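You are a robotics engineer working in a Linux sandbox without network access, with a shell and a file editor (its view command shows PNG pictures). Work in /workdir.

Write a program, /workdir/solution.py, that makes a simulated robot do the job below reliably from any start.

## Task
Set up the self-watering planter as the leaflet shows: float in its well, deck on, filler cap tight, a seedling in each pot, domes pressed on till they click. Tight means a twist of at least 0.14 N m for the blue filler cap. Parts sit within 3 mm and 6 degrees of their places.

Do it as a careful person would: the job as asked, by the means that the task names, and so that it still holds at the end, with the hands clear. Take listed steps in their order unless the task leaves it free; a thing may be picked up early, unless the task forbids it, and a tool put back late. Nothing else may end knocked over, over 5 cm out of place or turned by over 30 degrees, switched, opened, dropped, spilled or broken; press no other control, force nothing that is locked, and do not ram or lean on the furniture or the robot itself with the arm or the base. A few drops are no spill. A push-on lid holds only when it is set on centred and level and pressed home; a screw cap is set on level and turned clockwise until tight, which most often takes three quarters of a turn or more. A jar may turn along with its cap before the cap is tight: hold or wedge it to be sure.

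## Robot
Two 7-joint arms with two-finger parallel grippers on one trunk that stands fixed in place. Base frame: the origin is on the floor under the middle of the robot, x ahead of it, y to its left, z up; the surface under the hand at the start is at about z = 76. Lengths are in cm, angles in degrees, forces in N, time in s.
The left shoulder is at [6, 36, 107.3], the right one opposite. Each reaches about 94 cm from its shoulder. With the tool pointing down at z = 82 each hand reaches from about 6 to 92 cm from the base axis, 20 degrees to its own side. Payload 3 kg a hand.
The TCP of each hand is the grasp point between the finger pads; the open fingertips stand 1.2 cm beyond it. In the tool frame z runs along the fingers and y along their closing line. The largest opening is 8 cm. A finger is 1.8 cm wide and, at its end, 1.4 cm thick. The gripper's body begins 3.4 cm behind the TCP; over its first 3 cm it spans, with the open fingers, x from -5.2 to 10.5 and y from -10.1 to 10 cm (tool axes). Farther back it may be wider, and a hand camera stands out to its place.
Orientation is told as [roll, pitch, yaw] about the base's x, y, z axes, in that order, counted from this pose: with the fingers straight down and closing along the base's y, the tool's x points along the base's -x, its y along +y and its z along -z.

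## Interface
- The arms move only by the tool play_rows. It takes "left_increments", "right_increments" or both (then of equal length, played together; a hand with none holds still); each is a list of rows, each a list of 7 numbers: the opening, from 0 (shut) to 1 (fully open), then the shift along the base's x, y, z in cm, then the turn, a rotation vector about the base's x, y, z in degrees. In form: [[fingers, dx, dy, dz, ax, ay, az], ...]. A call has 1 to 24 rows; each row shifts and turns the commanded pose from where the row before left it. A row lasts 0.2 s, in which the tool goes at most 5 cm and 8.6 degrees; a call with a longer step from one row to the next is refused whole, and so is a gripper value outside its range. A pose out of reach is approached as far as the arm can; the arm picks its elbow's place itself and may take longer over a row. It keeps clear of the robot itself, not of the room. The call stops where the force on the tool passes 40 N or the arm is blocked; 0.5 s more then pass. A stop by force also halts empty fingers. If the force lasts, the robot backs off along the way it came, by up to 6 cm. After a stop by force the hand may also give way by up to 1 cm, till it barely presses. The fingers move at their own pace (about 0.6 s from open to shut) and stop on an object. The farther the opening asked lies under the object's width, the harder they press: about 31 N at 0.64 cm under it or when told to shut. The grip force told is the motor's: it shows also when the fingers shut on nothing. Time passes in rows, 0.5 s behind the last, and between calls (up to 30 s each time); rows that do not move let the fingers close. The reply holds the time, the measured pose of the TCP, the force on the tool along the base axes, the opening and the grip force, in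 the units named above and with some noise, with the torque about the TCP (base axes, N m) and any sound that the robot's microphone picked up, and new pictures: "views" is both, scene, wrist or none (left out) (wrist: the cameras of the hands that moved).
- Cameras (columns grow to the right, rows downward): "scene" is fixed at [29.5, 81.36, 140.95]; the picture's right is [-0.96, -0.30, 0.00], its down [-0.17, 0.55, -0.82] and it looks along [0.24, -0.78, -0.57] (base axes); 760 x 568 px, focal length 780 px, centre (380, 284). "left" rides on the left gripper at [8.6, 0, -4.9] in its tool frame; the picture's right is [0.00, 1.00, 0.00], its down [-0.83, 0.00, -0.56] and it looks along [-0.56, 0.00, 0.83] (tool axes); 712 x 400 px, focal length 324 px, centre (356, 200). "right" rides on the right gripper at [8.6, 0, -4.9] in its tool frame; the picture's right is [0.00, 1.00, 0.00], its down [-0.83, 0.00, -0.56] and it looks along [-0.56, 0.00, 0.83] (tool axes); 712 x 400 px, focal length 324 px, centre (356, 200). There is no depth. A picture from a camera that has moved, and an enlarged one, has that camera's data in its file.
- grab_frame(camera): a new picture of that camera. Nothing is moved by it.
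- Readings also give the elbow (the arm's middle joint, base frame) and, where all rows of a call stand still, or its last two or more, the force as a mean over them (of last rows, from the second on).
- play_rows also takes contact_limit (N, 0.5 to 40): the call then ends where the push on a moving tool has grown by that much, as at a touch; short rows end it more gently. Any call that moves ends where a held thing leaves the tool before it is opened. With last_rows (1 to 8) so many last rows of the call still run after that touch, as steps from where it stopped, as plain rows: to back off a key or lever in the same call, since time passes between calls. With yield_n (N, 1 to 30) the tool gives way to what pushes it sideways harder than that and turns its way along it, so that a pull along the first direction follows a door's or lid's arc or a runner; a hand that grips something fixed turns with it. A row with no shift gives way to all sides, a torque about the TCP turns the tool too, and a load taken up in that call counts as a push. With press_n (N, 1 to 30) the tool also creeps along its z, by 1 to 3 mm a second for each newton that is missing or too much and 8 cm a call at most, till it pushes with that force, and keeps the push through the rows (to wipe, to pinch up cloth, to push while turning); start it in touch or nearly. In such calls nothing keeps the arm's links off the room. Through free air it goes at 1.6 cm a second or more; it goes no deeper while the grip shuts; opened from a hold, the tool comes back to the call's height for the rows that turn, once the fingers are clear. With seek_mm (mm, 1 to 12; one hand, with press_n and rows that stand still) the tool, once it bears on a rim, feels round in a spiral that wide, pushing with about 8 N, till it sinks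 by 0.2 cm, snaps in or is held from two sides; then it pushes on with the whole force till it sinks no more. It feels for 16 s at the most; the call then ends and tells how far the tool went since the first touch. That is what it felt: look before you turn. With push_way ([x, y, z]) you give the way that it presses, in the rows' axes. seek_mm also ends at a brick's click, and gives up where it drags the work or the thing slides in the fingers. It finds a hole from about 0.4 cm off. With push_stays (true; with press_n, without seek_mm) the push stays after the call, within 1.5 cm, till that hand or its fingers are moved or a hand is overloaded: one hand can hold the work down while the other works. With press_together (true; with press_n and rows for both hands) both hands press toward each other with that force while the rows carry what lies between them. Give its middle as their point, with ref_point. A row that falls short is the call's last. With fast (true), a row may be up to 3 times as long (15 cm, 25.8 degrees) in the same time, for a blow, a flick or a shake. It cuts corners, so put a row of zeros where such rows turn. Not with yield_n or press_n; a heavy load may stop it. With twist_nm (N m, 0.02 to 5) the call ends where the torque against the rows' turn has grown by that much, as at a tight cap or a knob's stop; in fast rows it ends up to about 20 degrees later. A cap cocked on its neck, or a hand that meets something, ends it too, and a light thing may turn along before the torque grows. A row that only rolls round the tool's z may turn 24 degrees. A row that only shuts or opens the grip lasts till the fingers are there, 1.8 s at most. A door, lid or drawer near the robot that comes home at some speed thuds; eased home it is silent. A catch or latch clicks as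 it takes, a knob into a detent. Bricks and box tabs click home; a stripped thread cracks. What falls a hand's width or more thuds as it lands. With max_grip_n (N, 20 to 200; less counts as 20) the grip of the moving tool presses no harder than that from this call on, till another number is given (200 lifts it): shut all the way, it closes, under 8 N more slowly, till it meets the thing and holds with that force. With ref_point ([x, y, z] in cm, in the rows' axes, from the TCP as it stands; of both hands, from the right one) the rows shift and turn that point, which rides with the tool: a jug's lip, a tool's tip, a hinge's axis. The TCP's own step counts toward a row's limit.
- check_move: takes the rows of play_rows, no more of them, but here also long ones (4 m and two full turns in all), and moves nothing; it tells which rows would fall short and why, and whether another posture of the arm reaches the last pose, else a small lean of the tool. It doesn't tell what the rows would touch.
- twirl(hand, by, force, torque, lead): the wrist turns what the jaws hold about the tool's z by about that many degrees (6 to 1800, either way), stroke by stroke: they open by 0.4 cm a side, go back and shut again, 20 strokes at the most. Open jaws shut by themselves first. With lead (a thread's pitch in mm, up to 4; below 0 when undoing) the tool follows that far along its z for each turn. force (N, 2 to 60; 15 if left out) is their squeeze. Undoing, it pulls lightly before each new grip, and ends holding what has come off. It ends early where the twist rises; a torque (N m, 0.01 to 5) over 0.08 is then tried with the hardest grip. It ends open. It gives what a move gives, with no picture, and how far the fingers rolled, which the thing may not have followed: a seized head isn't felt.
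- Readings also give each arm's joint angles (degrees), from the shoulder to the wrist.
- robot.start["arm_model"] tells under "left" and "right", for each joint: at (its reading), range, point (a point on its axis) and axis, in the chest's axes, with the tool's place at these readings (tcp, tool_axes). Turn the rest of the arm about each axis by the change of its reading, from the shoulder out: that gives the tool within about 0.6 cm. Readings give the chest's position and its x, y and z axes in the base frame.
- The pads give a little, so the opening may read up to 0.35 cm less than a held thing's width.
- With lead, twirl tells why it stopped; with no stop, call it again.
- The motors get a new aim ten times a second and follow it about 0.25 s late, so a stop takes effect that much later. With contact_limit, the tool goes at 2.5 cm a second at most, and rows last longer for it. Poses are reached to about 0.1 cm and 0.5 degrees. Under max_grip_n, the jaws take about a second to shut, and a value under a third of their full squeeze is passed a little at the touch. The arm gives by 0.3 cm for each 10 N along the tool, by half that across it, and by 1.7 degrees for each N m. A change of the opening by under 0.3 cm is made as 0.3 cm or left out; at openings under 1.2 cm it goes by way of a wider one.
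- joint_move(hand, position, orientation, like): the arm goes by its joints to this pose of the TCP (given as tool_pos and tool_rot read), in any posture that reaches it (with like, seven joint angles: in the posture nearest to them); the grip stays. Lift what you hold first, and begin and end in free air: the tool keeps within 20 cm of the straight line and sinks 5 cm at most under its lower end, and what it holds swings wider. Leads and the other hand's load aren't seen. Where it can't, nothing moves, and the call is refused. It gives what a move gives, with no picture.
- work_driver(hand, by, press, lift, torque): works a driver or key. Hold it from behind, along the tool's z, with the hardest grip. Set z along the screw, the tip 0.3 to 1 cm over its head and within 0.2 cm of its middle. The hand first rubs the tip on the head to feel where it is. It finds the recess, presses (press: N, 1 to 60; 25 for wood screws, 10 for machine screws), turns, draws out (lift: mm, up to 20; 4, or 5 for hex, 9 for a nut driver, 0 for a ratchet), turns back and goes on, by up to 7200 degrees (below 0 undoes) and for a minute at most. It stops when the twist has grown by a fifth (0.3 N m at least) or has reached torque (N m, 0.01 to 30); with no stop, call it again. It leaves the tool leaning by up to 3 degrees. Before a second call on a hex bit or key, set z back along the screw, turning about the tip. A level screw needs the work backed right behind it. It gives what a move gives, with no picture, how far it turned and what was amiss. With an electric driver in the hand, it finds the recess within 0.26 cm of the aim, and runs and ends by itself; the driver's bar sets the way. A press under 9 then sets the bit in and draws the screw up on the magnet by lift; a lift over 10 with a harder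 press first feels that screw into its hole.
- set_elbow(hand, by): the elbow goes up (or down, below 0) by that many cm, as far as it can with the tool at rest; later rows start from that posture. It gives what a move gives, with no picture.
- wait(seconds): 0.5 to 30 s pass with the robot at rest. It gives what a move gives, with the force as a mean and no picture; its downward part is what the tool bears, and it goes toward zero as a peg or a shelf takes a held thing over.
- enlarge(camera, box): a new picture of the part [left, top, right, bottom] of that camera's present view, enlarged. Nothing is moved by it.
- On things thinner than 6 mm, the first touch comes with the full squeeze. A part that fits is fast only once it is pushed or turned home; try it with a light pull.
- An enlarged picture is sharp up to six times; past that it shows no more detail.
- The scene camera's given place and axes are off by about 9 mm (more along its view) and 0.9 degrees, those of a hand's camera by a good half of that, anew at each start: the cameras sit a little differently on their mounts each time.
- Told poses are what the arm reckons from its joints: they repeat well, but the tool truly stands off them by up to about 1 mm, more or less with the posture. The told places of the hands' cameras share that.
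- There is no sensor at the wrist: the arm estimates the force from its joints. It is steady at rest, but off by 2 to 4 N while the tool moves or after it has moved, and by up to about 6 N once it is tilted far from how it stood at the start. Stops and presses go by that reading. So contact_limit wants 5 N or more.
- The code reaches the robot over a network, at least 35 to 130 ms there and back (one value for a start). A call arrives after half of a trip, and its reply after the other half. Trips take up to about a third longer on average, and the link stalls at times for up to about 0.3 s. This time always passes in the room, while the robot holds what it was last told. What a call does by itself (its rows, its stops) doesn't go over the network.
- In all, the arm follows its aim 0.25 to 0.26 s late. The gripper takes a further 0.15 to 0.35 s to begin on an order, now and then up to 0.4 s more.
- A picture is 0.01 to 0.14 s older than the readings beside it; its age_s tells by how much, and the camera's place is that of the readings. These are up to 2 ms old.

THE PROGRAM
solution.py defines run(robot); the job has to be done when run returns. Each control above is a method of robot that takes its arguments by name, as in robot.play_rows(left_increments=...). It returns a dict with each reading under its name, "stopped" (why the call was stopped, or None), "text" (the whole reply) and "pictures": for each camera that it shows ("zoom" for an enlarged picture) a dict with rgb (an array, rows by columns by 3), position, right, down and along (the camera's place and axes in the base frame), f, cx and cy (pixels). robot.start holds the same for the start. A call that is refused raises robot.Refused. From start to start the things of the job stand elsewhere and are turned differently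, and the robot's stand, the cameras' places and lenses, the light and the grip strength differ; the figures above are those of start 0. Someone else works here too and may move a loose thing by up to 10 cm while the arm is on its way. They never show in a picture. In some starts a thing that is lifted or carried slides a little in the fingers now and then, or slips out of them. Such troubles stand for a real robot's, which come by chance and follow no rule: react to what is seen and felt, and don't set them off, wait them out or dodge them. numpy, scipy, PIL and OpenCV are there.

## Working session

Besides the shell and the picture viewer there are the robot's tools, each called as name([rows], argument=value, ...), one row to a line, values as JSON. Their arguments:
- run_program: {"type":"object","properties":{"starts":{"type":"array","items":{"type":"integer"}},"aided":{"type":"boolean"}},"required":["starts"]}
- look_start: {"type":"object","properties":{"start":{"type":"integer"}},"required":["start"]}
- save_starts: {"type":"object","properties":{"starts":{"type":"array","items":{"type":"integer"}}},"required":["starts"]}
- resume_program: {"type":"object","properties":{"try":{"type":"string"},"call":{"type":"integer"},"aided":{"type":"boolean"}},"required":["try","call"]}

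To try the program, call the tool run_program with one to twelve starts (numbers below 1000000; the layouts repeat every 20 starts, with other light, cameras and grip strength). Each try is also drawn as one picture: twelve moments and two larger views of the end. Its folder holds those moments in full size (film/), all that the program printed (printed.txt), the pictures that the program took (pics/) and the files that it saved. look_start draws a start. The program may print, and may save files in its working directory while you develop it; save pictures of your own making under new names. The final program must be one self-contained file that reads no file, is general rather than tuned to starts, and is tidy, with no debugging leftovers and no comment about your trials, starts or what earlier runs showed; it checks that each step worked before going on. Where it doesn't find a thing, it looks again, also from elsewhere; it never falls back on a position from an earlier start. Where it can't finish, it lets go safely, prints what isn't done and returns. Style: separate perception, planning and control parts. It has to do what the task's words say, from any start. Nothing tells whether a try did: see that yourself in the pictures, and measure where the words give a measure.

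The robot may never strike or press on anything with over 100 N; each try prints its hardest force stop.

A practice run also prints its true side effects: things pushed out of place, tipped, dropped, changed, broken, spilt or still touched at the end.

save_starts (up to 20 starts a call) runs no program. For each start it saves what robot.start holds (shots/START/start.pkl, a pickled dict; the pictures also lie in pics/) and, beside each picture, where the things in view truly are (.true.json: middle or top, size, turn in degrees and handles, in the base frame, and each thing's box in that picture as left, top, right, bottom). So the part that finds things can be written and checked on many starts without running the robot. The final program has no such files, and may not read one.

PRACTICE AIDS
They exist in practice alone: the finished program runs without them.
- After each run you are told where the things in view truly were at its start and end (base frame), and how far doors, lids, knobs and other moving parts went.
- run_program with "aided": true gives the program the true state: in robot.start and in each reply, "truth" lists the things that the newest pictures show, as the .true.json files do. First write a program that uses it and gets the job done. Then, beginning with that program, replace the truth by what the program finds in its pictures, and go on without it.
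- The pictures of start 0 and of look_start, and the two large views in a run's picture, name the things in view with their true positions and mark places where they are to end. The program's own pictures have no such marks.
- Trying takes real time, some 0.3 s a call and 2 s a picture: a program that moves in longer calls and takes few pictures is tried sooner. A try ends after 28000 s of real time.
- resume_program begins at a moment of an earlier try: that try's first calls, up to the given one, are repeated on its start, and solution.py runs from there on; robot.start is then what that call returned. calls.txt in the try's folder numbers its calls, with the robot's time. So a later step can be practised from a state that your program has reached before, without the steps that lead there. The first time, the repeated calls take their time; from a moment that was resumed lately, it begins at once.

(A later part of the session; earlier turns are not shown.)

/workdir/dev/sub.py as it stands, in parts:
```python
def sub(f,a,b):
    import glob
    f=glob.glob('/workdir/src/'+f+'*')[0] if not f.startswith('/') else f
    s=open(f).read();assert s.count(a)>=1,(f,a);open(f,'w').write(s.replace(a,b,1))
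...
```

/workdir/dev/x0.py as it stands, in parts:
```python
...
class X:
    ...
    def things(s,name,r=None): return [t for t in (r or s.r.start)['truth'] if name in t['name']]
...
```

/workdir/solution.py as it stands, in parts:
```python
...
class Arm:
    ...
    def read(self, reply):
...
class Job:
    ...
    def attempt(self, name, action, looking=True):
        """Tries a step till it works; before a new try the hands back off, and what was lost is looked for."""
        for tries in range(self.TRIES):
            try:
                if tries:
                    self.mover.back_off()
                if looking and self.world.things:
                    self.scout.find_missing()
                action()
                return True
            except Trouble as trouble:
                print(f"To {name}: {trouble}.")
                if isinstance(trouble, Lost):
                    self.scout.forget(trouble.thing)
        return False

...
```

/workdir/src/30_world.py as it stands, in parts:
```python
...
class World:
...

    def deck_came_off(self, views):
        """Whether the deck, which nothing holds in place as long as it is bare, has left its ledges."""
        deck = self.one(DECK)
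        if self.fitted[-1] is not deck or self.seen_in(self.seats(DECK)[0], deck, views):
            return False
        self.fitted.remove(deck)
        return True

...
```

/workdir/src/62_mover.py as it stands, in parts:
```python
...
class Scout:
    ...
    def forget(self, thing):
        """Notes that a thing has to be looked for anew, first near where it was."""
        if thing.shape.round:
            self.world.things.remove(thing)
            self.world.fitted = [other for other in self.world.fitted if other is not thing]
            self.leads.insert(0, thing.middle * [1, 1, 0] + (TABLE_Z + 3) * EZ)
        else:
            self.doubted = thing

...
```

```bash
cd /workdir && cat src/20_views.py src/26_clutter.py
```

```text
# ======================================================================================================
# Perception: pictures
# ======================================================================================================

FINGER = Shape("finger", (-1.3, -0.1, -0.9), (1.3, 1.9, 1.5))
FINGER_ROOT = Shape("finger", (-1.5, 0.0, -4.0), (1.5, 3.2, -0.5))

# Ranges of the measures in View.hues, which are logarithms: ratios of the channels, and the brightness.
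COLOURS = {
    "pale": dict(warm=(-0.4, 0.4), purple=(-0.2, 0.2), light=(4.6, 9)),
    "grey blue": dict(warm=(-0.3, -0.03), purple=(-0.17, 0.1), light=(4.2, 9)),
    "white": dict(warm=(-0.02, 0.35), purple=(-0.17, 0.15), light=(4.5, 9)),
    "wood": dict(warm=(0.45, 1.7), purple=(-0.45, -0.06), light=(4.1, 9)),
    "blue": dict(red=(-9, -0.14), blue=(0.14, 9)),
    "green": dict(red=(-9, -0.12), blue=(-0.55, -0.04), purple=(-9, -0.22)),
    "leaf": dict(red=(-9, -0.12), blue=(-9, -0.5)),
    "red": dict(red=(0.36, 9), crimson=(0.3, 9)),
    "clay": dict(red=(0.38, 1.0), purple=(0.0, 0.6), light=(3.2, 9)),
    "soil": dict(red=(0.0, 0.52), blue=(-0.55, 0.05), light=(0, 4.05)),
}
BOARD_COLOUR = np.array([5.06, 5.18, 5.22], np.float32)


def ramp(x, low, high):
    return np.clip((x - low) / (high - low), 0, 1)


class Camera:
    """What is learned about one hand's camera: how it truly sits on its mount, and its colour cast."""

    def __init__(self):
        self.mount = Pose()
        self.cast = np.zeros(3, np.float32)

    def balance(self, view):
        """Takes the cast from the work board, which is the bluest of the pale surfaces."""
        pale = view.colour("pale", 1) > 0.9
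        if pale.sum() > 500:
            logs = np.log(view.smooth(1)[pale] + 6)
            warm = logs[:, 0] - logs[:, 2]
            self.cast = np.median(logs[warm <= np.percentile(warm, 25)], axis=0) - BOARD_COLOUR
        view.maps.clear()


class View:
    """One picture of a hand's camera, and the measurements that are made in it."""

    DIRECTIONS = 8

    def __init__(self, camera, picture, tool, opening):
        axes = np.c_[picture["right"], picture["down"], picture["along"]]
        self.camera, self.tool = camera, tool
        self.told = Pose(picture["position"], Rotation.from_matrix(axes).as_matrix())
        self.f, self.centre = picture["f"], np.array([picture["cx"], picture["cy"]]) - 0.5
        self.rgb = np.asarray(picture["rgb"], np.uint8)[..., :3]
        self.size = np.array(self.rgb.shape[1::-1])
        self.fingers = [Thing(shape, tool @ Pose(side * opening / 2 * EY, np.diag([side, side, 1])))
                        for side in (1, -1) for shape in (FINGER, FINGER_ROOT)]
        self.maps = {}

    @property
    def eye(self):
        return self.remembered(self.camera.mount, lambda: self.told @ self.camera.mount)

    def pixels(self, seen):
        """Pixels of points that are given in the camera's frame."""
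        return self.f * seen[..., :2] / np.maximum(seen[..., 2:], 0.1) + self.centre

    def project(self, points):
        return self.pixels(self.eye.to_local(points))

    def scale(self, point):
        """Pixels to the centimetre at that point."""
        return self.f / max(self.eye.to_local(point)[2], 1.0)

    def shows(self, points, others=()):
        """Which points lie in the picture and are not covered by the fingers or by other things."""
        pixels, eye = self.project(points), self.eye.p
        shown = np.all((pixels > 3) & (pixels < self.size - 4), axis=-1)
        column, row = pixels[shown].astype(int).T
        by_fingers = not self.clear_of(self.fingers, 0)[row, column].all()
        for other in (*(self.fingers if by_fingers else ()), *others):
            if shown.any():
                shown[shown] = ~other.hides(points[shown], eye)
        return shown

    def outline(self, thing, others=()):
        """The thing's edge points that show, with their pixels and the edges' normals in the picture."""
        points, tangents = thing.outline(self.eye.p)
        shown = self.shows(points, [other for other in others if other is not thing])
        if thing.shape.round:
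            column, row = (self.project(points[shown]) / 4).astype(int).T
            shown[shown] = self.colour("leaf", 2)[row, column] < 0.15
        points, pixels = points[shown], self.project(points[shown])
        along = unit(self.project(points + 0.01 * tangents[shown]) - pixels)
        return points, pixels, np.c_[-along[:, 1], along[:, 0]]

    def remembered(self, key, make):
        if key not in self.maps:
            self.maps[key] = make()
        return self.maps[key]

    def smooth(self, level):
        """The picture, halved that many times."""
        if level == 0:
            return self.remembered(0, lambda: cv2.GaussianBlur(self.rgb.astype(np.float32), (0, 0), 0.7))
        return self.remembered(level, lambda: cv2.pyrDown(self.smooth(level - 1)))

    def edges_near(self, pixels, normals, reach):
        """How far along each normal the likeliest edge lies, within reach pixels, and whether there is one."""
        level = int(np.clip(np.log2(reach / 3), 0, 3))
        reach = reach / 2 ** level
        steps = span(reach + 1, 0.5)
        along = np.c_[normals[:, 1], -normals[:, 0]]
        taps = []
        for aside in (-1.5, 0, 1.5):
            at = np.float32(pixels[:, None] / 2 ** level + steps[:, None] * normals[:, None] + aside * along[:, None])
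            taps.append(cv2.remap(self.smooth(level), at, None, cv2.INTER_LINEAR, borderMode=cv2.BORDER_REPLICATE))
        colours = sum(taps) / 3
        slope = norm(colours[:, 2:] - colours[:, :-2])
        before, here, after = slope[:, :-2], slope[:, 1:-1], slope[:, 2:]
        contrast = here / (norm(colours[:, 2:-2]) + 20)
        straight = here > 0.6 * norm(taps[2] - taps[0])[:, 2:-2]
        grain = np.clip(np.percentile(slope, 35), 1.2, 2.5)
        peak = (here >= after) & (here > before) & (contrast > 0.02) & (here > grain) & straight
        merit = peak * np.sqrt(contrast.clip(max=0.3)) * np.exp(-(steps[2:-2] / reach) ** 2)
        best = np.arange(len(pixels)), merit.argmax(axis=1)
        between = 0.25 * (before - after)[best] / np.minimum((before - 2 * here + after)[best], -1e-6)
        return (steps[2:-2][best[1]] + between) * 2 ** level, merit[best] > 0

    def edge_map(self, level):
        """For each pixel and direction, how near a clear edge of that direction lies (0 to 255)."""
        def make():
            picture = self.smooth(level)
            brightness = norm(picture)[..., None] + 25
            dx, dy = (cv2.Sobel(picture, -1, *order) / brightness / 8 for order in ((1, 0), (0, 1)))
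            strongest = np.argmax(dx ** 2 + dy ** 2, axis=2)[..., None]
            dx, dy = (np.take_along_axis(d, strongest, 2)[..., 0] for d in (dx, dy))
            ridge = cv2.Canny(np.int16(dx * 1e4), np.int16(dy * 1e4), 100, 150, L2gradient=True) > 0
            power = dx ** 2 + dy ** 2
            clear, angle = ridge * power / (power + 0.025 ** 2), np.arctan2(dy, dx)
            layers = []
            for k in range(self.DIRECTIONS):
                layer = np.uint8(255 * clear * (4 * np.cos(2 * (angle - k * np.pi / self.DIRECTIONS)) - 2.5).clip(0, 1))
                wider = [np.uint8(share * cv2.dilate(layer, cv2.getStructuringElement(cv2.MORPH_ELLIPSE, (n, n))))
                         for n, share in ((3, 0.85), (5, 0.45))]
                layers.append(np.maximum.reduce([layer, *wider]))
            return np.stack(layers, axis=-1)
        return self.remembered(("edges", level), make)

    def cells(self, points, shifts, level):
        """Rows and columns, at that level, of the points under each of the shifts, and which lie in the picture."""
        eye = self.eye
        x, y, z = np.float32(eye.to_local(points)).T[:, None] + np.float32(shifts @ eye.R).T[..., None]
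        near = np.float32(self.f / 2 ** level) / np.maximum(z, 1)
        row, column = ((c * near + np.float32(o / 2 ** level + 0.5)).astype(np.int32)
                       for c, o in zip((y, x), self.centre[::-1]))
        rows, columns = self.smooth(level).shape[:2]
        inside = (row >= 0) & (row < rows) & (column >= 0) & (column < columns)
        return row * inside, column * inside, inside

    def level_for(self, point, tolerance):
        return int(np.clip(np.rint(np.log2(tolerance * self.scale(point) / 1.5)), 0, 4))

    def edge_scores(self, thing, shifts, tolerance, others=(), most=90):
        """How well the thing's edges meet the picture's under each shift, and the number of points tried."""
        points, _, normals = self.outline(thing, others)
        every = len(points) // most + 1
        level = self.level_for(thing.middle, tolerance)
        direction = np.rint(np.arctan2(normals[::every, 1], normals[::every, 0]) / np.pi * self.DIRECTIONS).astype(int)
        row, column, inside = self.cells(points[::every], shifts, level)
        met = self.edge_map(level)[row, column, direction % self.DIRECTIONS] * inside
        return met.sum(axis=1) * (every / 255), len(points)

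    def hues(self):
        unclipped = ramp(self.smooth(0).min(axis=2, keepdims=True), 240, 215)
        r, g, b = np.moveaxis(np.log(self.smooth(0) + 6) - self.camera.cast * unclipped, 2, 0)
        return dict(red=r - g, blue=b - g, warm=r - b, purple=r + b - 2 * g, crimson=r + 1.5 * b - 2.5 * g,
                    light=g, whiteness=np.minimum(r, b))

    def colour(self, name, level, scale=8.0):
        """How much each pixel looks like that colour, from 0 to 1; a line is judged at scale pixels to the cm."""
        if name.startswith("not "):
            return 1 - self.colour(name[4:], level, scale)
        width = 2 * int(0.6 * 1.3 ** np.rint(np.log(scale) / np.log(1.3))) + 1 if name == "white line" else 0

        def pyramid():
            hues = self.hues()
            if width:
                ridge = cv2.morphologyEx(hues["whiteness"], cv2.MORPH_TOPHAT, np.ones((width, width), np.uint8))
                likeness = cv2.dilate(ramp(ridge, 0.08, 0.22) * ramp(abs(hues["warm"]), 0.6, 0.4), np.ones((3, 3)))
            else:
                margins = [np.minimum(hues[hue] - low, high - hues[hue]) / (0.15 if hue == "light" else 0.04)
                           for hue, (low, high) in COLOURS[name].items()]
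                likeness = np.prod(ramp(np.array(margins), -1, 1), axis=0)
            levels = itertools.accumulate(range(3), lambda picture, _: cv2.pyrDown(picture), initial=likeness)
            return [np.uint8(255 * picture + 0.5) for picture in levels]
        return self.remembered((name, width), pyramid)[level] * np.float32(1 / 255)

    def colour_scores(self, thing, shifts, tolerance):
        """For each of the thing's colour patches and each shift: the summed likeness, and the share in view."""
        level = max(self.level_for(thing.middle, tolerance) - 1, 0)
        scores = []
        for name, points in thing.shape.patches:
            row, column, inside = self.cells(thing.pose.to_world(points), shifts, level)
            inside &= self.clear_of(self.fingers, level)[row, column]
            likeness = self.colour(name, level, self.scale(thing.middle))[row, column]
            scores.append([(likeness * inside).mean(axis=1), inside.mean(axis=1)])
        return np.array(scores)

    def clear_of(self, things, level):
        """The pixels on which none of those things shows."""
        def make():
            mask = np.ones(self.smooth(level).shape[:2], np.uint8)
            for thing in things:
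                seen = self.eye.to_local(thing.skin)
                corners = self.pixels(seen[seen[:, 2] > 1]) / 2 ** level
                if len(corners):
                    cv2.fillConvexPoly(mask, cv2.convexHull(np.int32(np.rint(corners))), 0)
            return mask > 0
        return self.remembered((level, *(thing.pose for thing in things)), make)


# ======================================================================================================
# Perception: things that are no part of the job
# ======================================================================================================

class Clutter:
    """The room that other things may take up: what the pictures don't show to be in front of a known surface."""

    CELL, LOW, SIZE = 1.5, np.array([33.0, -78.0, TABLE_Z + 1.0]), np.array([54, 105, 32])
    OVERHANG = 9.0

    def __init__(self):
        self.points = self.LOW + self.CELL * grid(*map(np.arange, self.SIZE))
        self.seen, self.bare = np.zeros((2, len(self.points)), np.float32)
        self.explained = np.zeros(len(self.points), bool)
        self.distances, self.open_table = np.full(self.SIZE, 99.0), np.zeros(self.SIZE[:2], bool)

    def add(self, view, known):
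        large = [thing for thing in known if not thing.shape.round]
        backdrop = np.maximum.reduce([view.colour(name, 1) for name in ("pale", "green")]) * ~view.clear_of(large, 1)
        bare = cv2.erode(np.uint8(backdrop + view.colour("wood", 1) > 0.4), np.ones((5, 5), np.uint8))
        row, column, inside = (a[0] for a in view.cells(self.points, np.zeros((1, 3)), 1))
        inside &= view.clear_of(view.fingers + [thing for thing in known if thing.shape.round], 1)[row, column]
        for thing in large:
            behind = inside & ~view.clear_of([thing], 1)[row, column]
            inside[behind] = ~thing.hides(self.points[behind], view.eye.p)
        self.seen += inside
        self.bare += inside * bare[row, column]

    def conclude(self, known):
        """Keeps the suspect room that is joined to the table or was often seen.

        The unseen room above it counts too, though less, and some way beside that, as a tall thing may overhang.
        """
        for thing in known:
            points = self.points if thing.shape is LEAFLET else self.points * [1, 1, 0] + thing.middle * EZ
            self.explained |= thing.distance(points) < (0.5 if thing.shape is BOARD else 2.2)
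        seen, bare, explained = (a.reshape(self.SIZE) for a in (self.seen, self.bare, self.explained))
        unrefuted = bare < 0.05 * seen + 0.1
        labels = ndimage.label(unrefuted & (seen > 4) & ~explained, np.ones((3, 3, 3)))[0]
        often = np.flatnonzero(np.bincount(labels[seen > 8]) > 3)
        taken = np.isin(labels, [*labels[..., 0].flat, *often]) & (labels > 0)
        above = np.logical_or.accumulate(ndimage.binary_opening(taken, np.ones((2, 2, 1))), axis=2)
        above = ndimage.distance_transform_edt(~above, (self.CELL, self.CELL, 99)) <= self.OVERHANG
        unseen = self.distances_to(ndimage.binary_opening(unrefuted & (seen <= 4), np.ones((3, 3, 3))) & above)
        self.open_table = (bare[..., 0] > 0.6 * seen[..., 0]) & (seen[..., 0] > 1)
        self.distances = np.minimum(self.distances_to(taken), np.maximum(unseen, unseen / 2) + 1.5)

    def distances_to(self, room):
        if not room.any():
            return np.full(self.SIZE, 99.0)
        return self.CELL * (ndimage.distance_transform_edt(~room) - ndimage.distance_transform_edt(room) + room)

    def cells(self, points):
        return tuple(np.moveaxis(np.rint((points - self.LOW) / self.CELL).astype(int).clip(0, self.SIZE - 1), -1, 0))

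    def distance(self, points):
        return np.maximum(self.distances[self.cells(points)], self.LOW[0] - points[..., 0])

    def is_open(self, points):
        """Whether the table was seen to be bare at those points."""
        return self.open_table[self.cells(points)[:2]] & (points[..., 0] > self.LOW[0])
```

```bash
cd /workdir && cat > /tmp/e.py <<'EOF'
exec(open('/workdir/dev/sub.py').read())
sub('70', "            except Trouble as trouble:\n", "            except (Trouble, ArithmeticError, LookupError, ValueError) as trouble:\n")
sub('62', """            self.world.things.remove(thing)
            self.world.fitted = [other for other in self.world.fitted if other is not thing]
""", """            self.world.drop(thing)
""")
sub('30', '''    def deck_came_off(self, views):''', '''    def drop(self, thing):
        self.things = [other for other in self.things if other is not thing]
        self.fitted = [other for other in self.fitted if other is not thing]

    def deck_came_off(self, views):''')
EOF
python /tmp/e.py; sed -i 's/def drop(self, thing)/def strike_out(self, thing)/; s/self.world.drop(thing)/self.world.strike_out(thing)/' src/30_world.py src/62_mover.py; ./build.sh; python dev/unused.py; awk 'length>120' solution.py; python -m pyflakes solution.py 2>&1 | head; python -c "import solution"; ./build.sh dev/hook.py
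```

```text
never read: []
unused in curves {'eye'}
python3.13: No module named pyflakes
```

run_program(starts=[144,146,151,153,154,156,158,159], aided=false)

```text
start 144: the program ran to its end; ended at 1109 s after 649 calls; force stops 0; side effects: none; picture: runs/040_start144/film.png
truly, at the start (base frame, cm): white planter trough middle [52.4, 0.7, 80.0], turned 90.0 degrees; cork float middle [62.6, -29.9, 79.9], turned -48.0 degrees; green planter deck middle [67.3, 0.0, 79.3], turned -90.0 degrees; small clay pot middle [51.7, 33.7, 78.0], turned -156.0 degrees; basil seedling plug middle [45.7, 23.5, 77.6], turned 68.0 degrees; small clay pot middle [58.7, 34.3, 78.0], turned -4.0 degrees; basil seedling plug middle [63.3, 16.6, 80.4], turned 178.0 degrees; small clay pot middle [68.7, 26.2, 79.1], turned -90.0 degrees; basil seedling plug middle [61.5, 24.9, 80.4], turned -11.0 degrees; clear dome middle [49.6, -27.3, 79.0], turned 34.0 degrees; clear dome middle [76.0, -30.5, 78.3], turned -135.0 degrees; clear dome middle [75.8, -12.6, 78.3], turned 56.0 degrees; blue filler cap middle [72.1, -20.1, 77.6], turned 126.0 degrees; soda stand head middle [88.0, -8.0, 114.5], slid to 0.0 (shut 0.0, open 15.0); planter leaflet middle [81.4, 20.6, 89.3], turned -90.0 degrees; potting work board middle [61.5, 0.0, 77.1], turned -90.0 degrees
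truly, at the end (base frame, cm): white planter trough middle [55.2, 1.0, 80.0], turned 93.0 degrees; green planter deck middle [55.2, 1.0, 83.4], turned 93.0 degrees; small clay pot middle [55.3, -1.4, 81.9], turned -174.0 degrees; basil seedling plug middle [54.9, 4.8, 83.6], turned -14.0 degrees; small clay pot middle [54.9, 4.9, 81.9], turned 2.0 degrees; basil seedling plug middle [55.2, -1.5, 83.6], turned 178.0 degrees; small clay pot middle [55.5, -7.8, 81.9], turned -89.0 degrees; basil seedling plug middle [55.5, -7.7, 83.6], turned 7.0 degrees; clear dome middle [55.5, -7.8, 86.3], turned 38.0 degrees; clear dome middle [54.9, 4.9, 86.3], turned 118.0 degrees; clear dome middle [55.3, -1.4, 86.3], turned -79.0 degrees; blue filler cap middle [54.6, 11.4, 84.1], turned 25.0 degrees; coffee pot middle [62.0, -41.3, 80.5], turned 90.0 degrees; music box lid middle [61.8, -78.0, 84.0], turned to -0.0 degrees (shut 0.0, open 100.0)
truly, parts that move: soda stand head slides from 0 (shut) to 150 (open) mm: 0 at the start, 0 to 0 on the way, 0 at the end; music box lid turns from 0 (shut) to 100 (open) degrees: -0 at the start, -0 to -0 on the way, -0 at the end; coffee mill crank turns from 0 (shut) to 360 (open) degrees: 0 at the start, 0 to 0 on the way, 0 at the end; soda siphon stand gas button slides from 0 (shut) to 6 (open) mm: -0 at the start, -0 to -0 on the way, -0 at the end; lighter trigger slides from 0 (shut) to 3 (open) mm: -0 at the start, -0 to -0 on the way, -0 at the end
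367 To put pot 3 in: the pot slipped out of the fingers.
649 The planter is set up.
calls 649 pictures 144 sim 1109 real 1569 cpu 118

start 146: the program ran to its end; ended at 1002 s after 602 calls; force stops 1, the hardest at 40 N; side effects: none; picture: runs/040_start146/film.png
truly, at the start (base frame, cm): white planter trough middle [49.1, -5.2, 80.0], turned 93.0 degrees; cork float middle [68.9, -19.3, 78.8], turned 64.0 degrees; green planter deck middle [62.3, -5.0, 79.3], turned -90.0 degrees; small clay pot middle [49.3, 21.2, 79.1], turned -90.0 degrees; basil seedling plug middle [41.0, 13.5, 77.6], turned -91.0 degrees; small clay pot middle [56.5, 21.2, 79.1], turned -90.0 degrees; basil seedling plug middle [56.5, 14.0, 80.4], turned -90.0 degrees; small clay pot middle [63.7, 21.2, 79.1], turned -90.0 degrees; basil seedling plug middle [63.7, 14.0, 80.4], turned -90.0 degrees; clear dome middle [51.1, -28.7, 79.4], turned 20.0 degrees; clear dome middle [59.4, -24.9, 79.4], turned 92.0 degrees; clear dome middle [67.2, -33.8, 79.0], turned -176.0 degrees; blue filler cap middle [68.8, -26.4, 76.7], turned 106.0 degrees; planter leaflet middle [76.4, 15.6, 89.3], turned -90.0 degrees; coffee pot middle [57.0, -46.3, 80.5], turned 90.0 degrees; potting work board middle [56.5, -5.0, 77.1], turned -90.0 degrees
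truly, at the end (base frame, cm): white planter trough middle [49.2, -5.2, 80.0], turned 93.0 degrees; green planter deck middle [49.3, -5.2, 83.4], turned 93.0 degrees; small clay pot middle [49.9, -14.0, 81.9], turned -89.0 degrees; basil seedling plug middle [49.0, -1.3, 83.6], turned 106.0 degrees; small clay pot middle [49.5, -7.6, 81.9], turned -89.0 degrees; basil seedling plug middle [49.9, -14.1, 83.6], turned -90.0 degrees; small clay pot middle [49.0, -1.3, 81.9], turned -88.0 degrees; basil seedling plug middle [49.5, -7.6, 83.6], turned -90.0 degrees; clear dome middle [49.9, -14.0, 86.3], turned -26.0 degrees; clear dome middle [49.5, -7.6, 86.3], turned 123.0 degrees; clear dome middle [49.0, -1.3, 86.3], turned 74.0 degrees; blue filler cap middle [48.7, 5.2, 84.1], turned 106.0 degrees; coffee pot middle [57.0, -46.3, 80.5], turned 90.0 degrees; music box lid middle [56.8, -83.0, 84.0], turned to -0.0 degrees (shut 0.0, open 100.0)
truly, parts that move: soda stand head slides from 0 (shut) to 150 (open) mm: 0 at the start, 0 to 0 on the way, 0 at the end; coffee mill crank turns from 0 (shut) to 360 (open) degrees: 0 at the start, 0 to 0 on the way, 0 at the end; soda siphon stand gas button slides from 0 (shut) to 6 (open) mm: -0 at the start, -0 to -0 on the way, -0 at the end; music box lid turns from 0 (shut) to 100 (open) degrees: -0 at the start, -0 to -0 on the way, -0 at the end
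171 To screw the filler cap tight: the hand touched something on its way to the filler cap.
197 To screw the filler cap tight: the right arm did not get where it should: stopped in row 5 (right hand): the force on the tool passed its limit at 40 N (the readings are from after the stop); the commanded pose is now the measured one.
323 To put pot 3 in: the pot is no longer as it was seen.
602 The planter is set up.
calls 602 pictures 141 sim 1002 real 1550 cpu 122

start 151: the program ran to its end; ended at 918 s after 584 calls; force stops 0; side effects: none; picture: runs/040_start151/film.png
truly, at the start (base frame, cm): white planter trough middle [61.3, -5.0, 80.0], turned -90.0 degrees; cork float middle [75.0, -24.3, 79.9], turned -109.0 degrees; green planter deck middle [72.3, -5.0, 79.3], turned -90.0 degrees; small clay pot middle [58.0, 23.2, 79.1], turned 127.0 degrees; basil seedling plug middle [51.3, 13.7, 77.6], turned -110.0 degrees; small clay pot middle [66.8, 23.8, 79.1], turned 65.0 degrees; basil seedling plug middle [63.2, 12.8, 80.4], turned 64.0 degrees; small clay pot middle [73.7, 21.2, 79.1], turned -90.0 degrees; basil seedling plug middle [73.7, 14.0, 80.4], turned -90.0 degrees; clear dome middle [57.7, -35.7, 79.0], turned -93.0 degrees; clear dome middle [64.9, -25.2, 79.4], turned 88.0 degrees; clear dome middle [80.9, -28.6, 78.3], turned -67.0 degrees; blue filler cap middle [82.0, -22.2, 76.7], turned -84.0 degrees; coffee pot middle [67.0, -46.3, 80.5], turned 90.0 degrees; potting work board middle [66.5, -5.0, 77.1], turned -90.0 degrees
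truly, at the end (base frame, cm): white planter trough middle [61.5, -5.0, 80.0], turned -90.0 degrees; green planter deck middle [61.4, -5.0, 83.4], turned -90.0 degrees; small clay pot middle [61.4, 3.8, 81.9], turned 127.0 degrees; basil seedling plug middle [61.4, -8.9, 83.6], turned -165.0 degrees; small clay pot middle [61.4, -2.6, 81.9], turned 64.0 degrees; basil seedling plug middle [61.5, 3.7, 83.6], turned 47.0 degrees; small clay pot middle [61.4, -8.9, 81.9], turned -105.0 degrees; basil seedling plug middle [61.3, -2.5, 83.6], turned -105.0 degrees; clear dome middle [61.4, 3.8, 86.3], turned -79.0 degrees; clear dome middle [61.4, -2.6, 86.3], turned 73.0 degrees; clear dome middle [61.4, -8.9, 86.3], turned -16.0 degrees; blue filler cap middle [61.4, -15.4, 84.1], turned -55.0 degrees; lighter trigger middle [61.5, 60.6, 78.8], slid to -0.0 (shut 0.0, open 0.3); candle lighter middle [61.3, 59.1, 77.2], turned -100.0 degrees; coffee pot middle [67.0, -46.3, 80.5], turned 90.0 degrees; candle snuffer middle [67.7, 56.3, 78.2], turned -92.0 degrees
truly, parts that move: lighter trigger slides from 0 (shut) to 3 (open) mm: -0 at the start, -0 to -0 on the way, -0 at the end; soda siphon stand gas button slides from 0 (shut) to 6 (open) mm: -0 at the start, -0 to -0 on the way, -0 at the end; soda stand head slides from 0 (shut) to 150 (open) mm: 0 at the start, 0 to 0 on the way, 0 at the end; coffee mill crank turns from 0 (shut) to 360 (open) degrees: 0 at the start, 0 to 0 on the way, 0 at the end
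253 To put pot 2 in: the pot slipped out of the fingers.
552 To press dome 3 on: no click was heard, so the dome is set on anew.
555 To press dome 3 on: the dome slipped out of the fingers.
584 The planter is set up.
calls 584 pictures 135 sim 918 real 1437 cpu 109

start 153: the program ran to its end; ended at 935 s after 577 calls; force stops 0; side effects: none; picture: runs/040_start153/film.png
truly, at the start (base frame, cm): white planter trough middle [53.6, -12.0, 80.0], turned -93.0 degrees; cork float middle [78.6, -34.3, 78.8], turned -114.0 degrees; green planter deck middle [67.3, -10.0, 79.3], turned -90.0 degrees; small clay pot middle [47.3, 16.0, 78.0], turned 89.0 degrees; basil seedling plug middle [46.5, 3.9, 77.6], turned -80.0 degrees; small clay pot middle [62.1, 19.3, 79.1], turned 71.0 degrees; basil seedling plug middle [62.1, 10.4, 80.4], turned 46.0 degrees; small clay pot middle [68.7, 16.2, 79.1], turned -90.0 degrees; basil seedling plug middle [68.7, 9.0, 80.4], turned -90.0 degrees; clear dome middle [51.6, -37.3, 79.4], turned -145.0 degrees; clear dome middle [77.1, -39.9, 78.3], turned 11.0 degrees; clear dome middle [65.0, -36.9, 79.4], turned 172.0 degrees; blue filler cap middle [74.1, -22.0, 76.7], turned 97.0 degrees; planter leaflet middle [81.4, 10.6, 89.3], turned -90.0 degrees; coffee pot middle [62.0, -51.3, 80.5], turned 90.0 degrees; soda bottle middle [87.0, -31.0, 85.7], turned 90.0 degrees
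truly, at the end (base frame, cm): white planter trough middle [55.7, -12.1, 80.0], turned -93.0 degrees; green planter deck middle [55.7, -12.1, 83.4], turned -93.0 degrees; small clay pot middle [55.5, -16.2, 81.9], turned 99.0 degrees; basil seedling plug middle [55.4, -16.2, 83.6], turned 58.0 degrees; small clay pot middle [56.1, -3.3, 81.9], turned 85.0 degrees; basil seedling plug middle [55.8, -9.7, 83.6], turned 46.0 degrees; small clay pot middle [55.9, -9.7, 81.9], turned -135.0 degrees; basil seedling plug middle [56.1, -3.2, 83.6], turned -89.0 degrees; clear dome middle [56.1, -3.3, 86.3], turned -131.0 degrees; clear dome middle [55.5, -16.2, 86.3], turned 87.0 degrees; clear dome middle [55.9, -9.7, 86.3], turned -54.0 degrees; blue filler cap middle [55.1, -22.5, 84.1], turned 98.0 degrees; lighter trigger middle [56.5, 55.6, 78.8], slid to -0.0 (shut 0.0, open 0.3); candle lighter middle [56.3, 54.1, 77.2], turned -100.0 degrees; coffee pot middle [62.0, -51.3, 80.5], turned 90.0 degrees; candle snuffer middle [62.7, 51.3, 78.2], turned -92.0 degrees
truly, parts that move: lighter trigger slides from 0 (shut) to 3 (open) mm: -0 at the start, -0 to -0 on the way, -0 at the end; soda stand head slides from 0 (shut) to 150 (open) mm: 0 at the start, 0 to 0 on the way, 0 at the end; coffee mill crank turns from 0 (shut) to 360 (open) degrees: 0 at the start, 0 to 0 on the way, 0 at the end; soda siphon stand gas button slides from 0 (shut) to 6 (open) mm: -0 at the start, -0 to -0 on the way, -0 at the end
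577 The planter is set up.
calls 577 pictures 129 sim 934 real 1414 cpu 106

start 154: the program ran to its end; ended at 969 s after 568 calls; force stops 0; side effects: none; picture: runs/040_start154/film.png
truly, at the start (base frame, cm): white planter trough middle [45.4, -5.7, 79.9], turned 119.0 degrees; cork float middle [64.2, -24.4, 79.9], turned 86.0 degrees; green planter deck middle [62.3, -5.0, 79.3], turned -90.0 degrees; small clay pot middle [50.0, 28.6, 78.0], turned -4.0 degrees; basil seedling plug middle [41.0, 15.5, 77.6], turned 90.0 degrees; small clay pot middle [56.5, 21.2, 79.1], turned -90.0 degrees; basil seedling plug middle [51.7, 14.0, 80.4], turned 111.0 degrees; small clay pot middle [63.7, 21.2, 79.1], turned -90.0 degrees; basil seedling plug middle [63.7, 14.0, 80.4], turned -90.0 degrees; clear dome middle [46.6, -26.0, 79.4], turned -33.0 degrees; clear dome middle [56.5, -31.2, 79.4], turned -90.0 degrees; clear dome middle [71.6, -34.8, 78.3], turned -83.0 degrees; blue filler cap middle [56.6, -24.2, 77.8], turned -71.0 degrees; planter leaflet middle [76.4, 15.6, 89.3], turned -90.0 degrees; soda stand head middle [83.0, -13.0, 114.5], slid to 0.0 (shut 0.0, open 15.0); soda bottle middle [82.0, -26.0, 85.7], turned 90.0 degrees
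truly, at the end (base frame, cm): white planter trough middle [50.7, -5.7, 80.0], turned 94.0 degrees; green planter deck middle [50.7, -5.8, 83.4], turned 95.0 degrees; small clay pot middle [50.4, -1.7, 81.9], turned 96.0 degrees; basil seedling plug middle [50.4, -1.7, 83.6], turned 77.0 degrees; small clay pot middle [51.4, -14.5, 81.9], turned -90.0 degrees; basil seedling plug middle [50.9, -8.2, 83.6], turned 111.0 degrees; small clay pot middle [50.9, -8.2, 81.9], turned -120.0 degrees; basil seedling plug middle [51.4, -14.5, 83.6], turned -90.0 degrees; clear dome middle [51.4, -14.5, 86.3], turned -34.0 degrees; clear dome middle [50.9, -8.2, 86.3], turned -179.0 degrees; clear dome middle [50.4, -1.7, 86.3], turned -38.0 degrees; blue filler cap middle [49.9, 4.6, 84.1], turned -40.0 degrees; coffee pot middle [57.0, -46.3, 80.5], turned 90.0 degrees; music box lid middle [56.8, -83.0, 84.0], turned to -0.0 degrees (shut 0.0, open 100.0)
truly, parts that move: soda stand head slides from 0 (shut) to 150 (open) mm: 0 at the start, 0 to 0 on the way, 0 at the end; music box lid turns from 0 (shut) to 100 (open) degrees: -0 at the start, -0 to -0 on the way, -0 at the end; coffee mill crank turns from 0 (shut) to 360 (open) degrees: 0 at the start, 0 to 0 on the way, 0 at the end; soda siphon stand gas button slides from 0 (shut) to 6 (open) mm: -0 at the start, -0 to -0 on the way, -0 at the end; lighter trigger slides from 0 (shut) to 3 (open) mm: -0 at the start, -0 to -0 on the way, -0 at the end
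568 The planter is set up.
calls 568 pictures 129 sim 969 real 1426 cpu 98

start 156: the program ran to its end; ended at 1087 s after 681 calls; force stops 0; side effects: none; picture: runs/040_start156/film.png
truly, at the start (base frame, cm): white planter trough middle [60.8, 2.8, 79.9], turned -127.0 degrees; cork float middle [83.6, -27.0, 78.8], turned -9.0 degrees; green planter deck middle [77.3, 5.0, 79.3], turned -90.0 degrees; small clay pot middle [65.9, 38.0, 78.0], turned 4.0 degrees; basil seedling plug middle [56.4, 24.0, 77.6], turned -112.0 degrees; small clay pot middle [72.7, 27.8, 79.1], turned -86.0 degrees; basil seedling plug middle [69.6, 21.2, 80.4], turned 0.0 degrees; small clay pot middle [77.1, 38.7, 78.0], turned 1.0 degrees; basil seedling plug middle [78.7, 24.0, 80.4], turned -90.0 degrees; clear dome middle [54.7, -21.5, 78.3], turned 165.0 degrees; clear dome middle [78.1, -17.6, 79.4], turned -115.0 degrees; clear dome middle [86.5, -16.4, 78.3], turned 99.0 degrees; blue filler cap middle [67.0, -13.8, 77.8], turned -90.0 degrees; coffee pot middle [72.0, -36.3, 80.5], turned 90.0 degrees; potting work board middle [71.5, 5.0, 77.1], turned -90.0 degrees; soda stand head middle [98.0, -3.0, 114.5], slid to 0.0 (shut 0.0, open 15.0)
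truly, at the end (base frame, cm): white planter trough middle [66.3, 3.8, 80.0], turned -93.0 degrees; green planter deck middle [66.3, 3.9, 83.4], turned -93.0 degrees; small clay pot middle [66.3, 6.3, 81.9], turned 100.0 degrees; basil seedling plug middle [66.1, -0.2, 83.6], turned 15.0 degrees; small clay pot middle [66.7, 12.8, 81.9], turned -69.0 degrees; basil seedling plug middle [66.3, 6.3, 83.6], turned 15.0 degrees; small clay pot middle [66.1, -0.1, 81.9], turned 69.0 degrees; basil seedling plug middle [66.6, 12.8, 83.6], turned -90.0 degrees; clear dome middle [66.1, -0.1, 86.3], turned 73.0 degrees; clear dome middle [66.7, 12.8, 86.3], turned -131.0 degrees; clear dome middle [66.3, 6.3, 86.3], turned 145.0 degrees; blue filler cap middle [65.8, -6.5, 84.1], turned -165.0 degrees
truly, parts that move: soda stand head slides from 0 (shut) to 150 (open) mm: 0 at the start, 0 to 0 on the way, 0 at the end; coffee mill crank turns from 0 (shut) to 360 (open) degrees: 0 at the start, 0 to 0 on the way, 0 at the end; lighter trigger slides from 0 (shut) to 3 (open) mm: -0 at the start, -0 to -0 on the way, -0 at the end
251 To put pot 1 in: the pot is no longer as it was seen.
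681 The planter is set up.
calls 681 pictures 154 sim 1087 real 1549 cpu 117

start 158: the program ran to its end; ended at 828 s after 517 calls; force stops 0; side effects: none; picture: runs/040_start158/film.png
truly, at the start (base frame, cm): white planter trough middle [66.3, 0.0, 80.0], turned -90.0 degrees; cork float middle [83.2, -31.1, 78.8], turned 111.0 degrees; green planter deck middle [77.3, 0.0, 79.3], turned -90.0 degrees; small clay pot middle [63.8, 29.6, 79.1], turned -168.0 degrees; basil seedling plug middle [56.9, 21.9, 77.6], turned -89.0 degrees; small clay pot middle [72.8, 25.9, 79.1], turned -92.0 degrees; basil seedling plug middle [71.5, 19.0, 80.4], turned -90.0 degrees; small clay pot middle [78.7, 26.2, 79.1], turned -90.0 degrees; basil seedling plug middle [78.7, 19.0, 80.4], turned -90.0 degrees; clear dome middle [65.1, -21.0, 79.4], turned -5.0 degrees; clear dome middle [74.0, -19.7, 79.4], turned 94.0 degrees; clear dome middle [83.3, -23.9, 79.0], turned -148.0 degrees; blue filler cap middle [86.0, -17.8, 76.7], turned 176.0 degrees; coffee pot middle [72.0, -41.3, 80.5], turned 90.0 degrees; potting work board middle [71.5, 0.0, 77.1], turned -90.0 degrees; planter leaflet middle [91.4, 20.6, 89.3], turned -90.0 degrees
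truly, at the end (base frame, cm): white planter trough middle [66.4, 0.0, 80.0], turned -90.0 degrees; green planter deck middle [66.3, -0.1, 83.4], turned -90.0 degrees; small clay pot middle [66.4, 8.7, 81.9], turned -168.0 degrees; basil seedling plug middle [66.2, -4.1, 83.6], turned 127.0 degrees; small clay pot middle [66.3, 2.3, 81.9], turned -91.0 degrees; basil seedling plug middle [66.2, 2.3, 83.6], turned -106.0 degrees; small clay pot middle [66.2, -4.1, 81.9], turned -45.0 degrees; basil seedling plug middle [66.3, 8.7, 83.6], turned -91.0 degrees; clear dome middle [66.4, 8.7, 86.3], turned -36.0 degrees; clear dome middle [66.3, 2.3, 86.3], turned 35.0 degrees; clear dome middle [66.2, -4.1, 86.3], turned -77.0 degrees; blue filler cap middle [66.3, -10.5, 84.1], turned -151.0 degrees; lighter trigger middle [66.6, 65.5, 78.8], slid to -0.0 (shut 0.0, open 0.3)
truly, parts that move: lighter trigger slides from 0 (shut) to 3 (open) mm: -0 at the start, -0 to -0 on the way, -0 at the end; soda stand head slides from 0 (shut) to 150 (open) mm: 0 at the start, 0 to 0 on the way, 0 at the end; coffee mill crank turns from 0 (shut) to 360 (open) degrees: 0 at the start, 0 to 0 on the way, 0 at the end
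517 The planter is set up.
calls 517 pictures 119 sim 828 real 1356 cpu 97

start 159: the program ran to its end; ended at 904 s after 556 calls; force stops 0; side effects: none; picture: runs/040_start159/film.png
truly, at the start (base frame, cm): white planter trough middle [64.6, 3.3, 80.0], turned 86.0 degrees; cork float middle [80.2, -10.9, 79.9], turned 28.0 degrees; green planter deck middle [77.3, 10.0, 79.3], turned -90.0 degrees; small clay pot middle [69.8, 22.6, 79.1], turned -104.0 degrees; basil seedling plug middle [63.0, 28.1, 80.4], turned -146.0 degrees; small clay pot middle [71.5, 36.2, 79.1], turned -90.0 degrees; basil seedling plug middle [64.0, 46.1, 77.6], turned 178.0 degrees; small clay pot middle [78.7, 36.2, 79.1], turned -90.0 degrees; basil seedling plug middle [70.3, 29.2, 80.4], turned 45.0 degrees; clear dome middle [64.3, -16.2, 79.4], turned -90.0 degrees; clear dome middle [71.5, -16.2, 79.4], turned -90.0 degrees; clear dome middle [86.9, -12.3, 78.3], turned 175.0 degrees; blue filler cap middle [85.3, -2.9, 76.7], turned 62.0 degrees; coffee pot middle [72.0, -31.3, 80.5], turned 90.0 degrees; soda stand head middle [98.0, 2.0, 114.5], slid to 0.0 (shut 0.0, open 15.0); potting work board middle [71.5, 10.0, 77.1], turned -90.0 degrees
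truly, at the end (base frame, cm): white planter trough middle [64.7, 3.4, 80.0], turned 86.0 degrees; green planter deck middle [64.7, 3.5, 83.4], turned 86.0 degrees; small clay pot middle [64.9, 7.5, 81.9], turned -73.0 degrees; basil seedling plug middle [64.6, 1.1, 83.6], turned -147.0 degrees; small clay pot middle [64.6, 1.1, 81.9], turned -90.0 degrees; basil seedling plug middle [64.9, 7.5, 83.6], turned -122.0 degrees; small clay pot middle [64.1, -5.3, 81.9], turned -87.0 degrees; basil seedling plug middle [64.1, -5.3, 83.6], turned 45.0 degrees; clear dome middle [64.1, -5.3, 86.3], turned -46.0 degrees; clear dome middle [64.6, 1.1, 86.3], turned -177.0 degrees; clear dome middle [64.9, 7.5, 86.3], turned 100.0 degrees; blue filler cap middle [65.4, 13.9, 84.1], turned 167.0 degrees
truly, parts that move: soda stand head slides from 0 (shut) to 150 (open) mm: 0 at the start, 0 to 0 on the way, 0 at the end; coffee mill crank turns from 0 (shut) to 360 (open) degrees: 0 at the start, 0 to 0 on the way, 0 at the end
146 To put the deck on: the deck slipped out of the fingers.
197 To screw the filler cap tight: the right arm did not get where it should: it fell short.
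556 The planter is set up.
calls 556 pictures 129 sim 904 real 1373 cpu 101
```

```bash
cd /workdir; awk '$2>=160 && $2<=235' runs/040_start146/trace.txt | cut -c1-260
```

```text
  249 161   seen_in deck True [(0.8, 0.81, [-0.0, -0.03, 0.0], 0.3), (0.81, 0.83, [-0.0, -0.04, 0.01], 0.7)]
  249 161 == screw the filler cap tight
  249 161 take right filler cap w3.3 cost 65.5 [ 68.9 -26.4  77.7] y15 l[-8. 29.] -> [48.5  5.2 83.9] tilt 0>0
  259 166   refit filler cap 1 s0.75 m0.72 n1 [ 68.77 -26.43  76.71] t0 
  264 169   refit filler cap 1 s0.79 m0.77 n1 [ 68.75 -26.37  76.81] t0 
  264 169   refit filler cap 2 s0.86 m0.83 n1 [ 68.76 -26.39  76.81] t0 
  266 171    play_rows {'contact_limit': 8} stopped in row 5 (right hand): the force on the tool changed by as much as was asked [69.9, -26.13, 79.53] [-2.1, 1.2, 4.4]
  266 171 !! To screw the filler cap tight: the hand touched something on its way to the filler cap.
  281 181   seen_in filler cap False [(0.0, 0.0, [0.0, 0.0, 0.0], 0.0), (0.0, 0.0, [0.0, 0.0, 0.0], 0.0)]
  281 181   parts filler cap [([68.8, -26.4, 76.7], 0.85, 0)] doubt
  302 194   accept parts filler cap True s0.80 [ 68.72 -26.35  76.78] 
  302 194 take right filler cap w3.3 cost 77.8 [ 68.9 -26.3  77.7] y15 l[-8. 29.] -> [48.5  5.2 83.9] tilt 0>0
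  311 197    play_rows {} stopped in row 5 (right hand): the force on the tool passed its limit at 40 N (the readings are from after the stop); the commanded pose is now the measured one [72.56, -25.05, 86.07] [-1.6, 0.4, 3.3]
  311 197 !! To screw the filler cap tight: the right arm did not get where it should: stopped in row 5 (right hand): the force on the tool passed its limit at 40 N (the readings are from after the stop); the commanded pose is now the measured one.
  311 197 take right filler cap w3.3 cost 85.9 [ 68.9 -26.4  77.7] y-0 l[-0. 30.] -> [48.5  5.2 83.9] tilt 0>0
  314 201   refit filler cap 1 s0.75 m0.71 n1 [ 68.77 -26.4   76.75] t0 
  319 204   refit filler cap 1 s0.80 m0.77 n1 [ 68.77 -26.41  76.81] t0 
  319 204   refit filler cap 2 s0.86 m0.84 n1 [ 68.77 -26.4   76.82] t0 
  336 214   held filler cap m0.67 slid [-0.04 -0.06 -0.  ] [0.   7.51 0.  ] 
  336 215   planter ['0.79', '0.79'] 
  336 215   base deck ['0.72'] [49.08 -5.22 83.45] 
  338 218   held filler cap m0.67 slid [ 0.01 -0.03  0.02] [-0. -0. -0.] 
  338 219   planter ['0.77'] 
  338 219   base deck ['0.71'] [49.06 -5.24 83.45] 
  344 223    play_rows {'contact_limit': 6.0} stopped in row 7 (right hand): the force on the tool changed by as much as was asked [48.57, 5.21, 86.37] [0.6, 0.3, 2.2]
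  352 226    play_rows {'contact_limit': 10} stopped in row 23 (right hand): the force on the tool changed by as much as was asked [48.61, 5.26, 86.12] [-0.1, 0.2, 1.6]
  359 228    play_rows {'press_n': 8, 'seek_mm': 3, 'push_way': [-0.0003635121630758481, 3.466991269437419e-05, -0.99999993332845]} the right tool went since the first touch: [0.03, -0.17, -0.01] / stopped in row 6 (right hand): it sank and bears again, or is 
  360 229   lowered left -0.03 off [ 0.22 -0.05 -0.03] F [-0.1 -0.1  1.1] op 3.17 dq 2
  364 232   planter ['0.83', '0.83'] 
  364 232   seen_in filler cap True [(0.75, 0.72, [-0.0, 0.04, 0.05], 0.0), (0.79, 0.76, [0.01, 0.08, 0.29], 3.9)]
```

```bash
cd /workdir && awk '$2>=515' runs/040_start151/trace.txt | cut -c1-280; echo; awk '$2>=135 && $2<=225' runs/040_start159/trace.txt | cut -c1-260
```

```text
  818 517   held dome m0.61 slid [-0.04  0.03 -0.05] [ 0.01  0.13 -0.  ] 
  818 518   planter ['0.70', '0.70', '0.43', '0.70', '0.53', '0.69', '0.70', '0.70', '0.51', '0.70', '0.66'] 
  818 518   base pot ['0.79'] [61.33 -8.92 81.91] 
  829 522   lowered left 0.06 off [ 0.04 -0.01  0.06] F [-0.9  0.3  2.3] op 4.52 dq 0
  833 525   planter ['0.67', '0.47', '0.65', '0.65', '0.53', '0.67', '0.66', '0.55', '0.67', '0.61'] 
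  833 525   seen_in dome True [(0.59, 0.56, [-0.01, -0.02, 0.02], 0.5), (0.76, 0.75, [-0.2, 0.07, 0.01], 1.0)]
  841 531    play_rows {'contact_limit': 6.0} stopped in row 8 (right hand): the force on the tool changed by as much as was asked [61.2, -8.98, 90.02] [0.6, 0.4, 0.8]
  853 538 take right dome w4.75 cost 1.2 [61.3 -8.9 86.7] y45 l[-0. -1.] -> [61.3 -8.9 84. ] tilt 1>1
  856 542   refit dome 1 s0.76 m0.76 n2 [61.5  -8.69 86.28] t1 
  860 545   refit dome 1 s0.70 m0.71 n1 [61.49 -8.68 86.26] t1 
  860 545   refit dome 2 s0.78 m0.77 n1 [61.5  -8.68 86.25] t1 
  871 552 !! To press dome 3 on: no click was heard, so the dome is set on anew.
  872 554    play_rows {} stopped in row 4 (right hand): the held thing left the tool; the commanded pose is now the measured one [61.17, -8.94, 94.6] [0.6, 1.0, -1.2]
  874 555 !! To press dome 3 on: the dome slipped out of the fingers.
  889 565   planter ['0.71', '0.71', '0.71', '0.67', '0.67', '0.70', '0.71', '0.70', '0.67', '0.70', '0.66'] 
  889 565   seen_in dome True [(0.78, 0.76, [-0.04, -0.04, 0.01], 0.6), (0.79, 0.76, [-0.05, -0.06, 0.02], 0.8)]
  900 571    play_rows {'contact_limit': 6.0} stopped in row 11 (right hand): the force on the tool changed by as much as was asked [61.38, -8.95, 90.01] [-0.2, 1.0, -0.5]
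  905 574    play_rows {'press_n': 20} heard: snap [61.43, -8.93, 89.89] [-4.1, -0.8, 20.3]
  908 576 == look it all over
  913 582   planter ['0.64', '0.57', '0.61', '0.56', '0.64', '0.64', '0.65', '0.56', '0.60', '0.57'] 
  913 582   over [(0.8, 0.78), (0.8, 0.78), (0.77, 0.76), (0.78, 0.77), (0.78, 0.78)]
  913 582 == clear the left hand
  913 582 == clear the right hand
  918 584 !! The planter is set up.

  196 136   refit deck 1 s0.82 m0.86 n1 [77.32 10.06 79.36] t0 
  196 136   refit deck 2 s0.85 m0.86 n1 [77.32 10.05 79.36] t0 
  212 145    play_rows {} stopped in row 24 (left hand): the held thing left the tool; the commanded pose is now the measured one [66.82, 4.92, 89.8] [-0.4, -1.7, -0.7]
  214 146 !! To put the deck on: the deck slipped out of the fingers.
  233 160   found again deck s0.83 m0.83 n29 [66.65  4.36 84.29] 118 
  233 160 take left deck w2.2 cost 7.7 [66.2  5.1 84.6] y28 l[ 3. -5.] -> [64.6  3.3 82.4] tilt 6>0
  246 165   refit deck 1 s0.81 m0.83 n3 [66.63  4.33 84.26] t6 
  251 168   refit deck 1 s0.84 m0.87 n1 [66.6   4.35 84.28] t6 
  251 168   refit deck 2 s0.86 m0.86 n1 [66.62  4.34 84.27] t6 
  264 178   held deck m0.82 slid [0.   0.05 0.03] [0.01 0.01 0.2 ] 
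  264 179   planter ['0.80'] 
  264 179   base trough ['0.82'] [64.63  3.34 80.01] 
  272 183   lowered left -0.00 off [-0.05  0.07 -0.  ] F [ 1.7 -0.9  0.7] op 2.1 dq 7
  275 186   seen_in deck True [(0.8, 0.82, [0.04, 0.06, -0.01], 0.1), (0.8, 0.82, [0.06, 0.06, -0.02], 2.5)]
  275 186 == screw the filler cap tight
  275 186 take right filler cap w3.3 cost 16.0 [85.2 -2.9 77.7] y180 l[ -0. -30.] -> [65.4 13.7 84. ] tilt 0>0
  288 193   refit filler cap 1 s0.72 m0.70 n1 [85.34 -2.9  76.81] t0 
  291 195    play_rows {'contact_limit': 8} right hand out of reach, approached as far as the arm can: row 5 (row 5: joint 1, 2 at its end (1 is at the shoulder); short by 0.5 cm and 0.0 degrees) [81.61, -3.01, 83.84] [1.0, 2.2, -1.5]
  291 196   refit filler cap 1 s0.77 m0.74 n1 [85.35 -2.88 76.86] t0 
  291 196   refit filler cap 2 s0.83 m0.82 n1 [85.34 -2.89 76.88] t0 
  292 197    play_rows {} right hand out of reach, approached as far as the arm can: row 2 (row 2: joint 1, 2 at its end (1 is at the shoulder); short by 1.3 cm and 0.0 degrees) [81.75, -3.11, 83.43] [0.5, 1.3, -1.6]
  292 197 !! To screw the filler cap tight: the right arm did not get where it should: it fell short.
  292 197 take right filler cap w3.3 cost 23.4 [85.2 -2.9 77.8] y195 l[  8. -29.] -> [65.4 13.7 84. ] tilt 0>0
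  304 201   unwound right [ -5. -42. -23. 152. -17.  67. -17.]
  312 206   refit filler cap 1 s0.71 m0.70 n1 [85.32 -2.88 76.88] t0 
  316 209   refit filler cap 1 s0.77 m0.74 n1 [85.33 -2.89 76.86] t0 
  316 209   refit filler cap 2 s0.82 m0.81 n1 [85.32 -2.88 76.86] t0 
  340 221   held filler cap m0.68 slid [ 0.02 -0.02  0.04] [-0.    0.03 -0.  ] 
  340 222   planter ['0.59', '0.59', '0.35', '0.41', '0.31', '0.48', '0.58', '0.58', '0.36', '0.48', '0.48'] 
  340 222   base deck ['0.56'] [64.59  3.44 83.47] 
```

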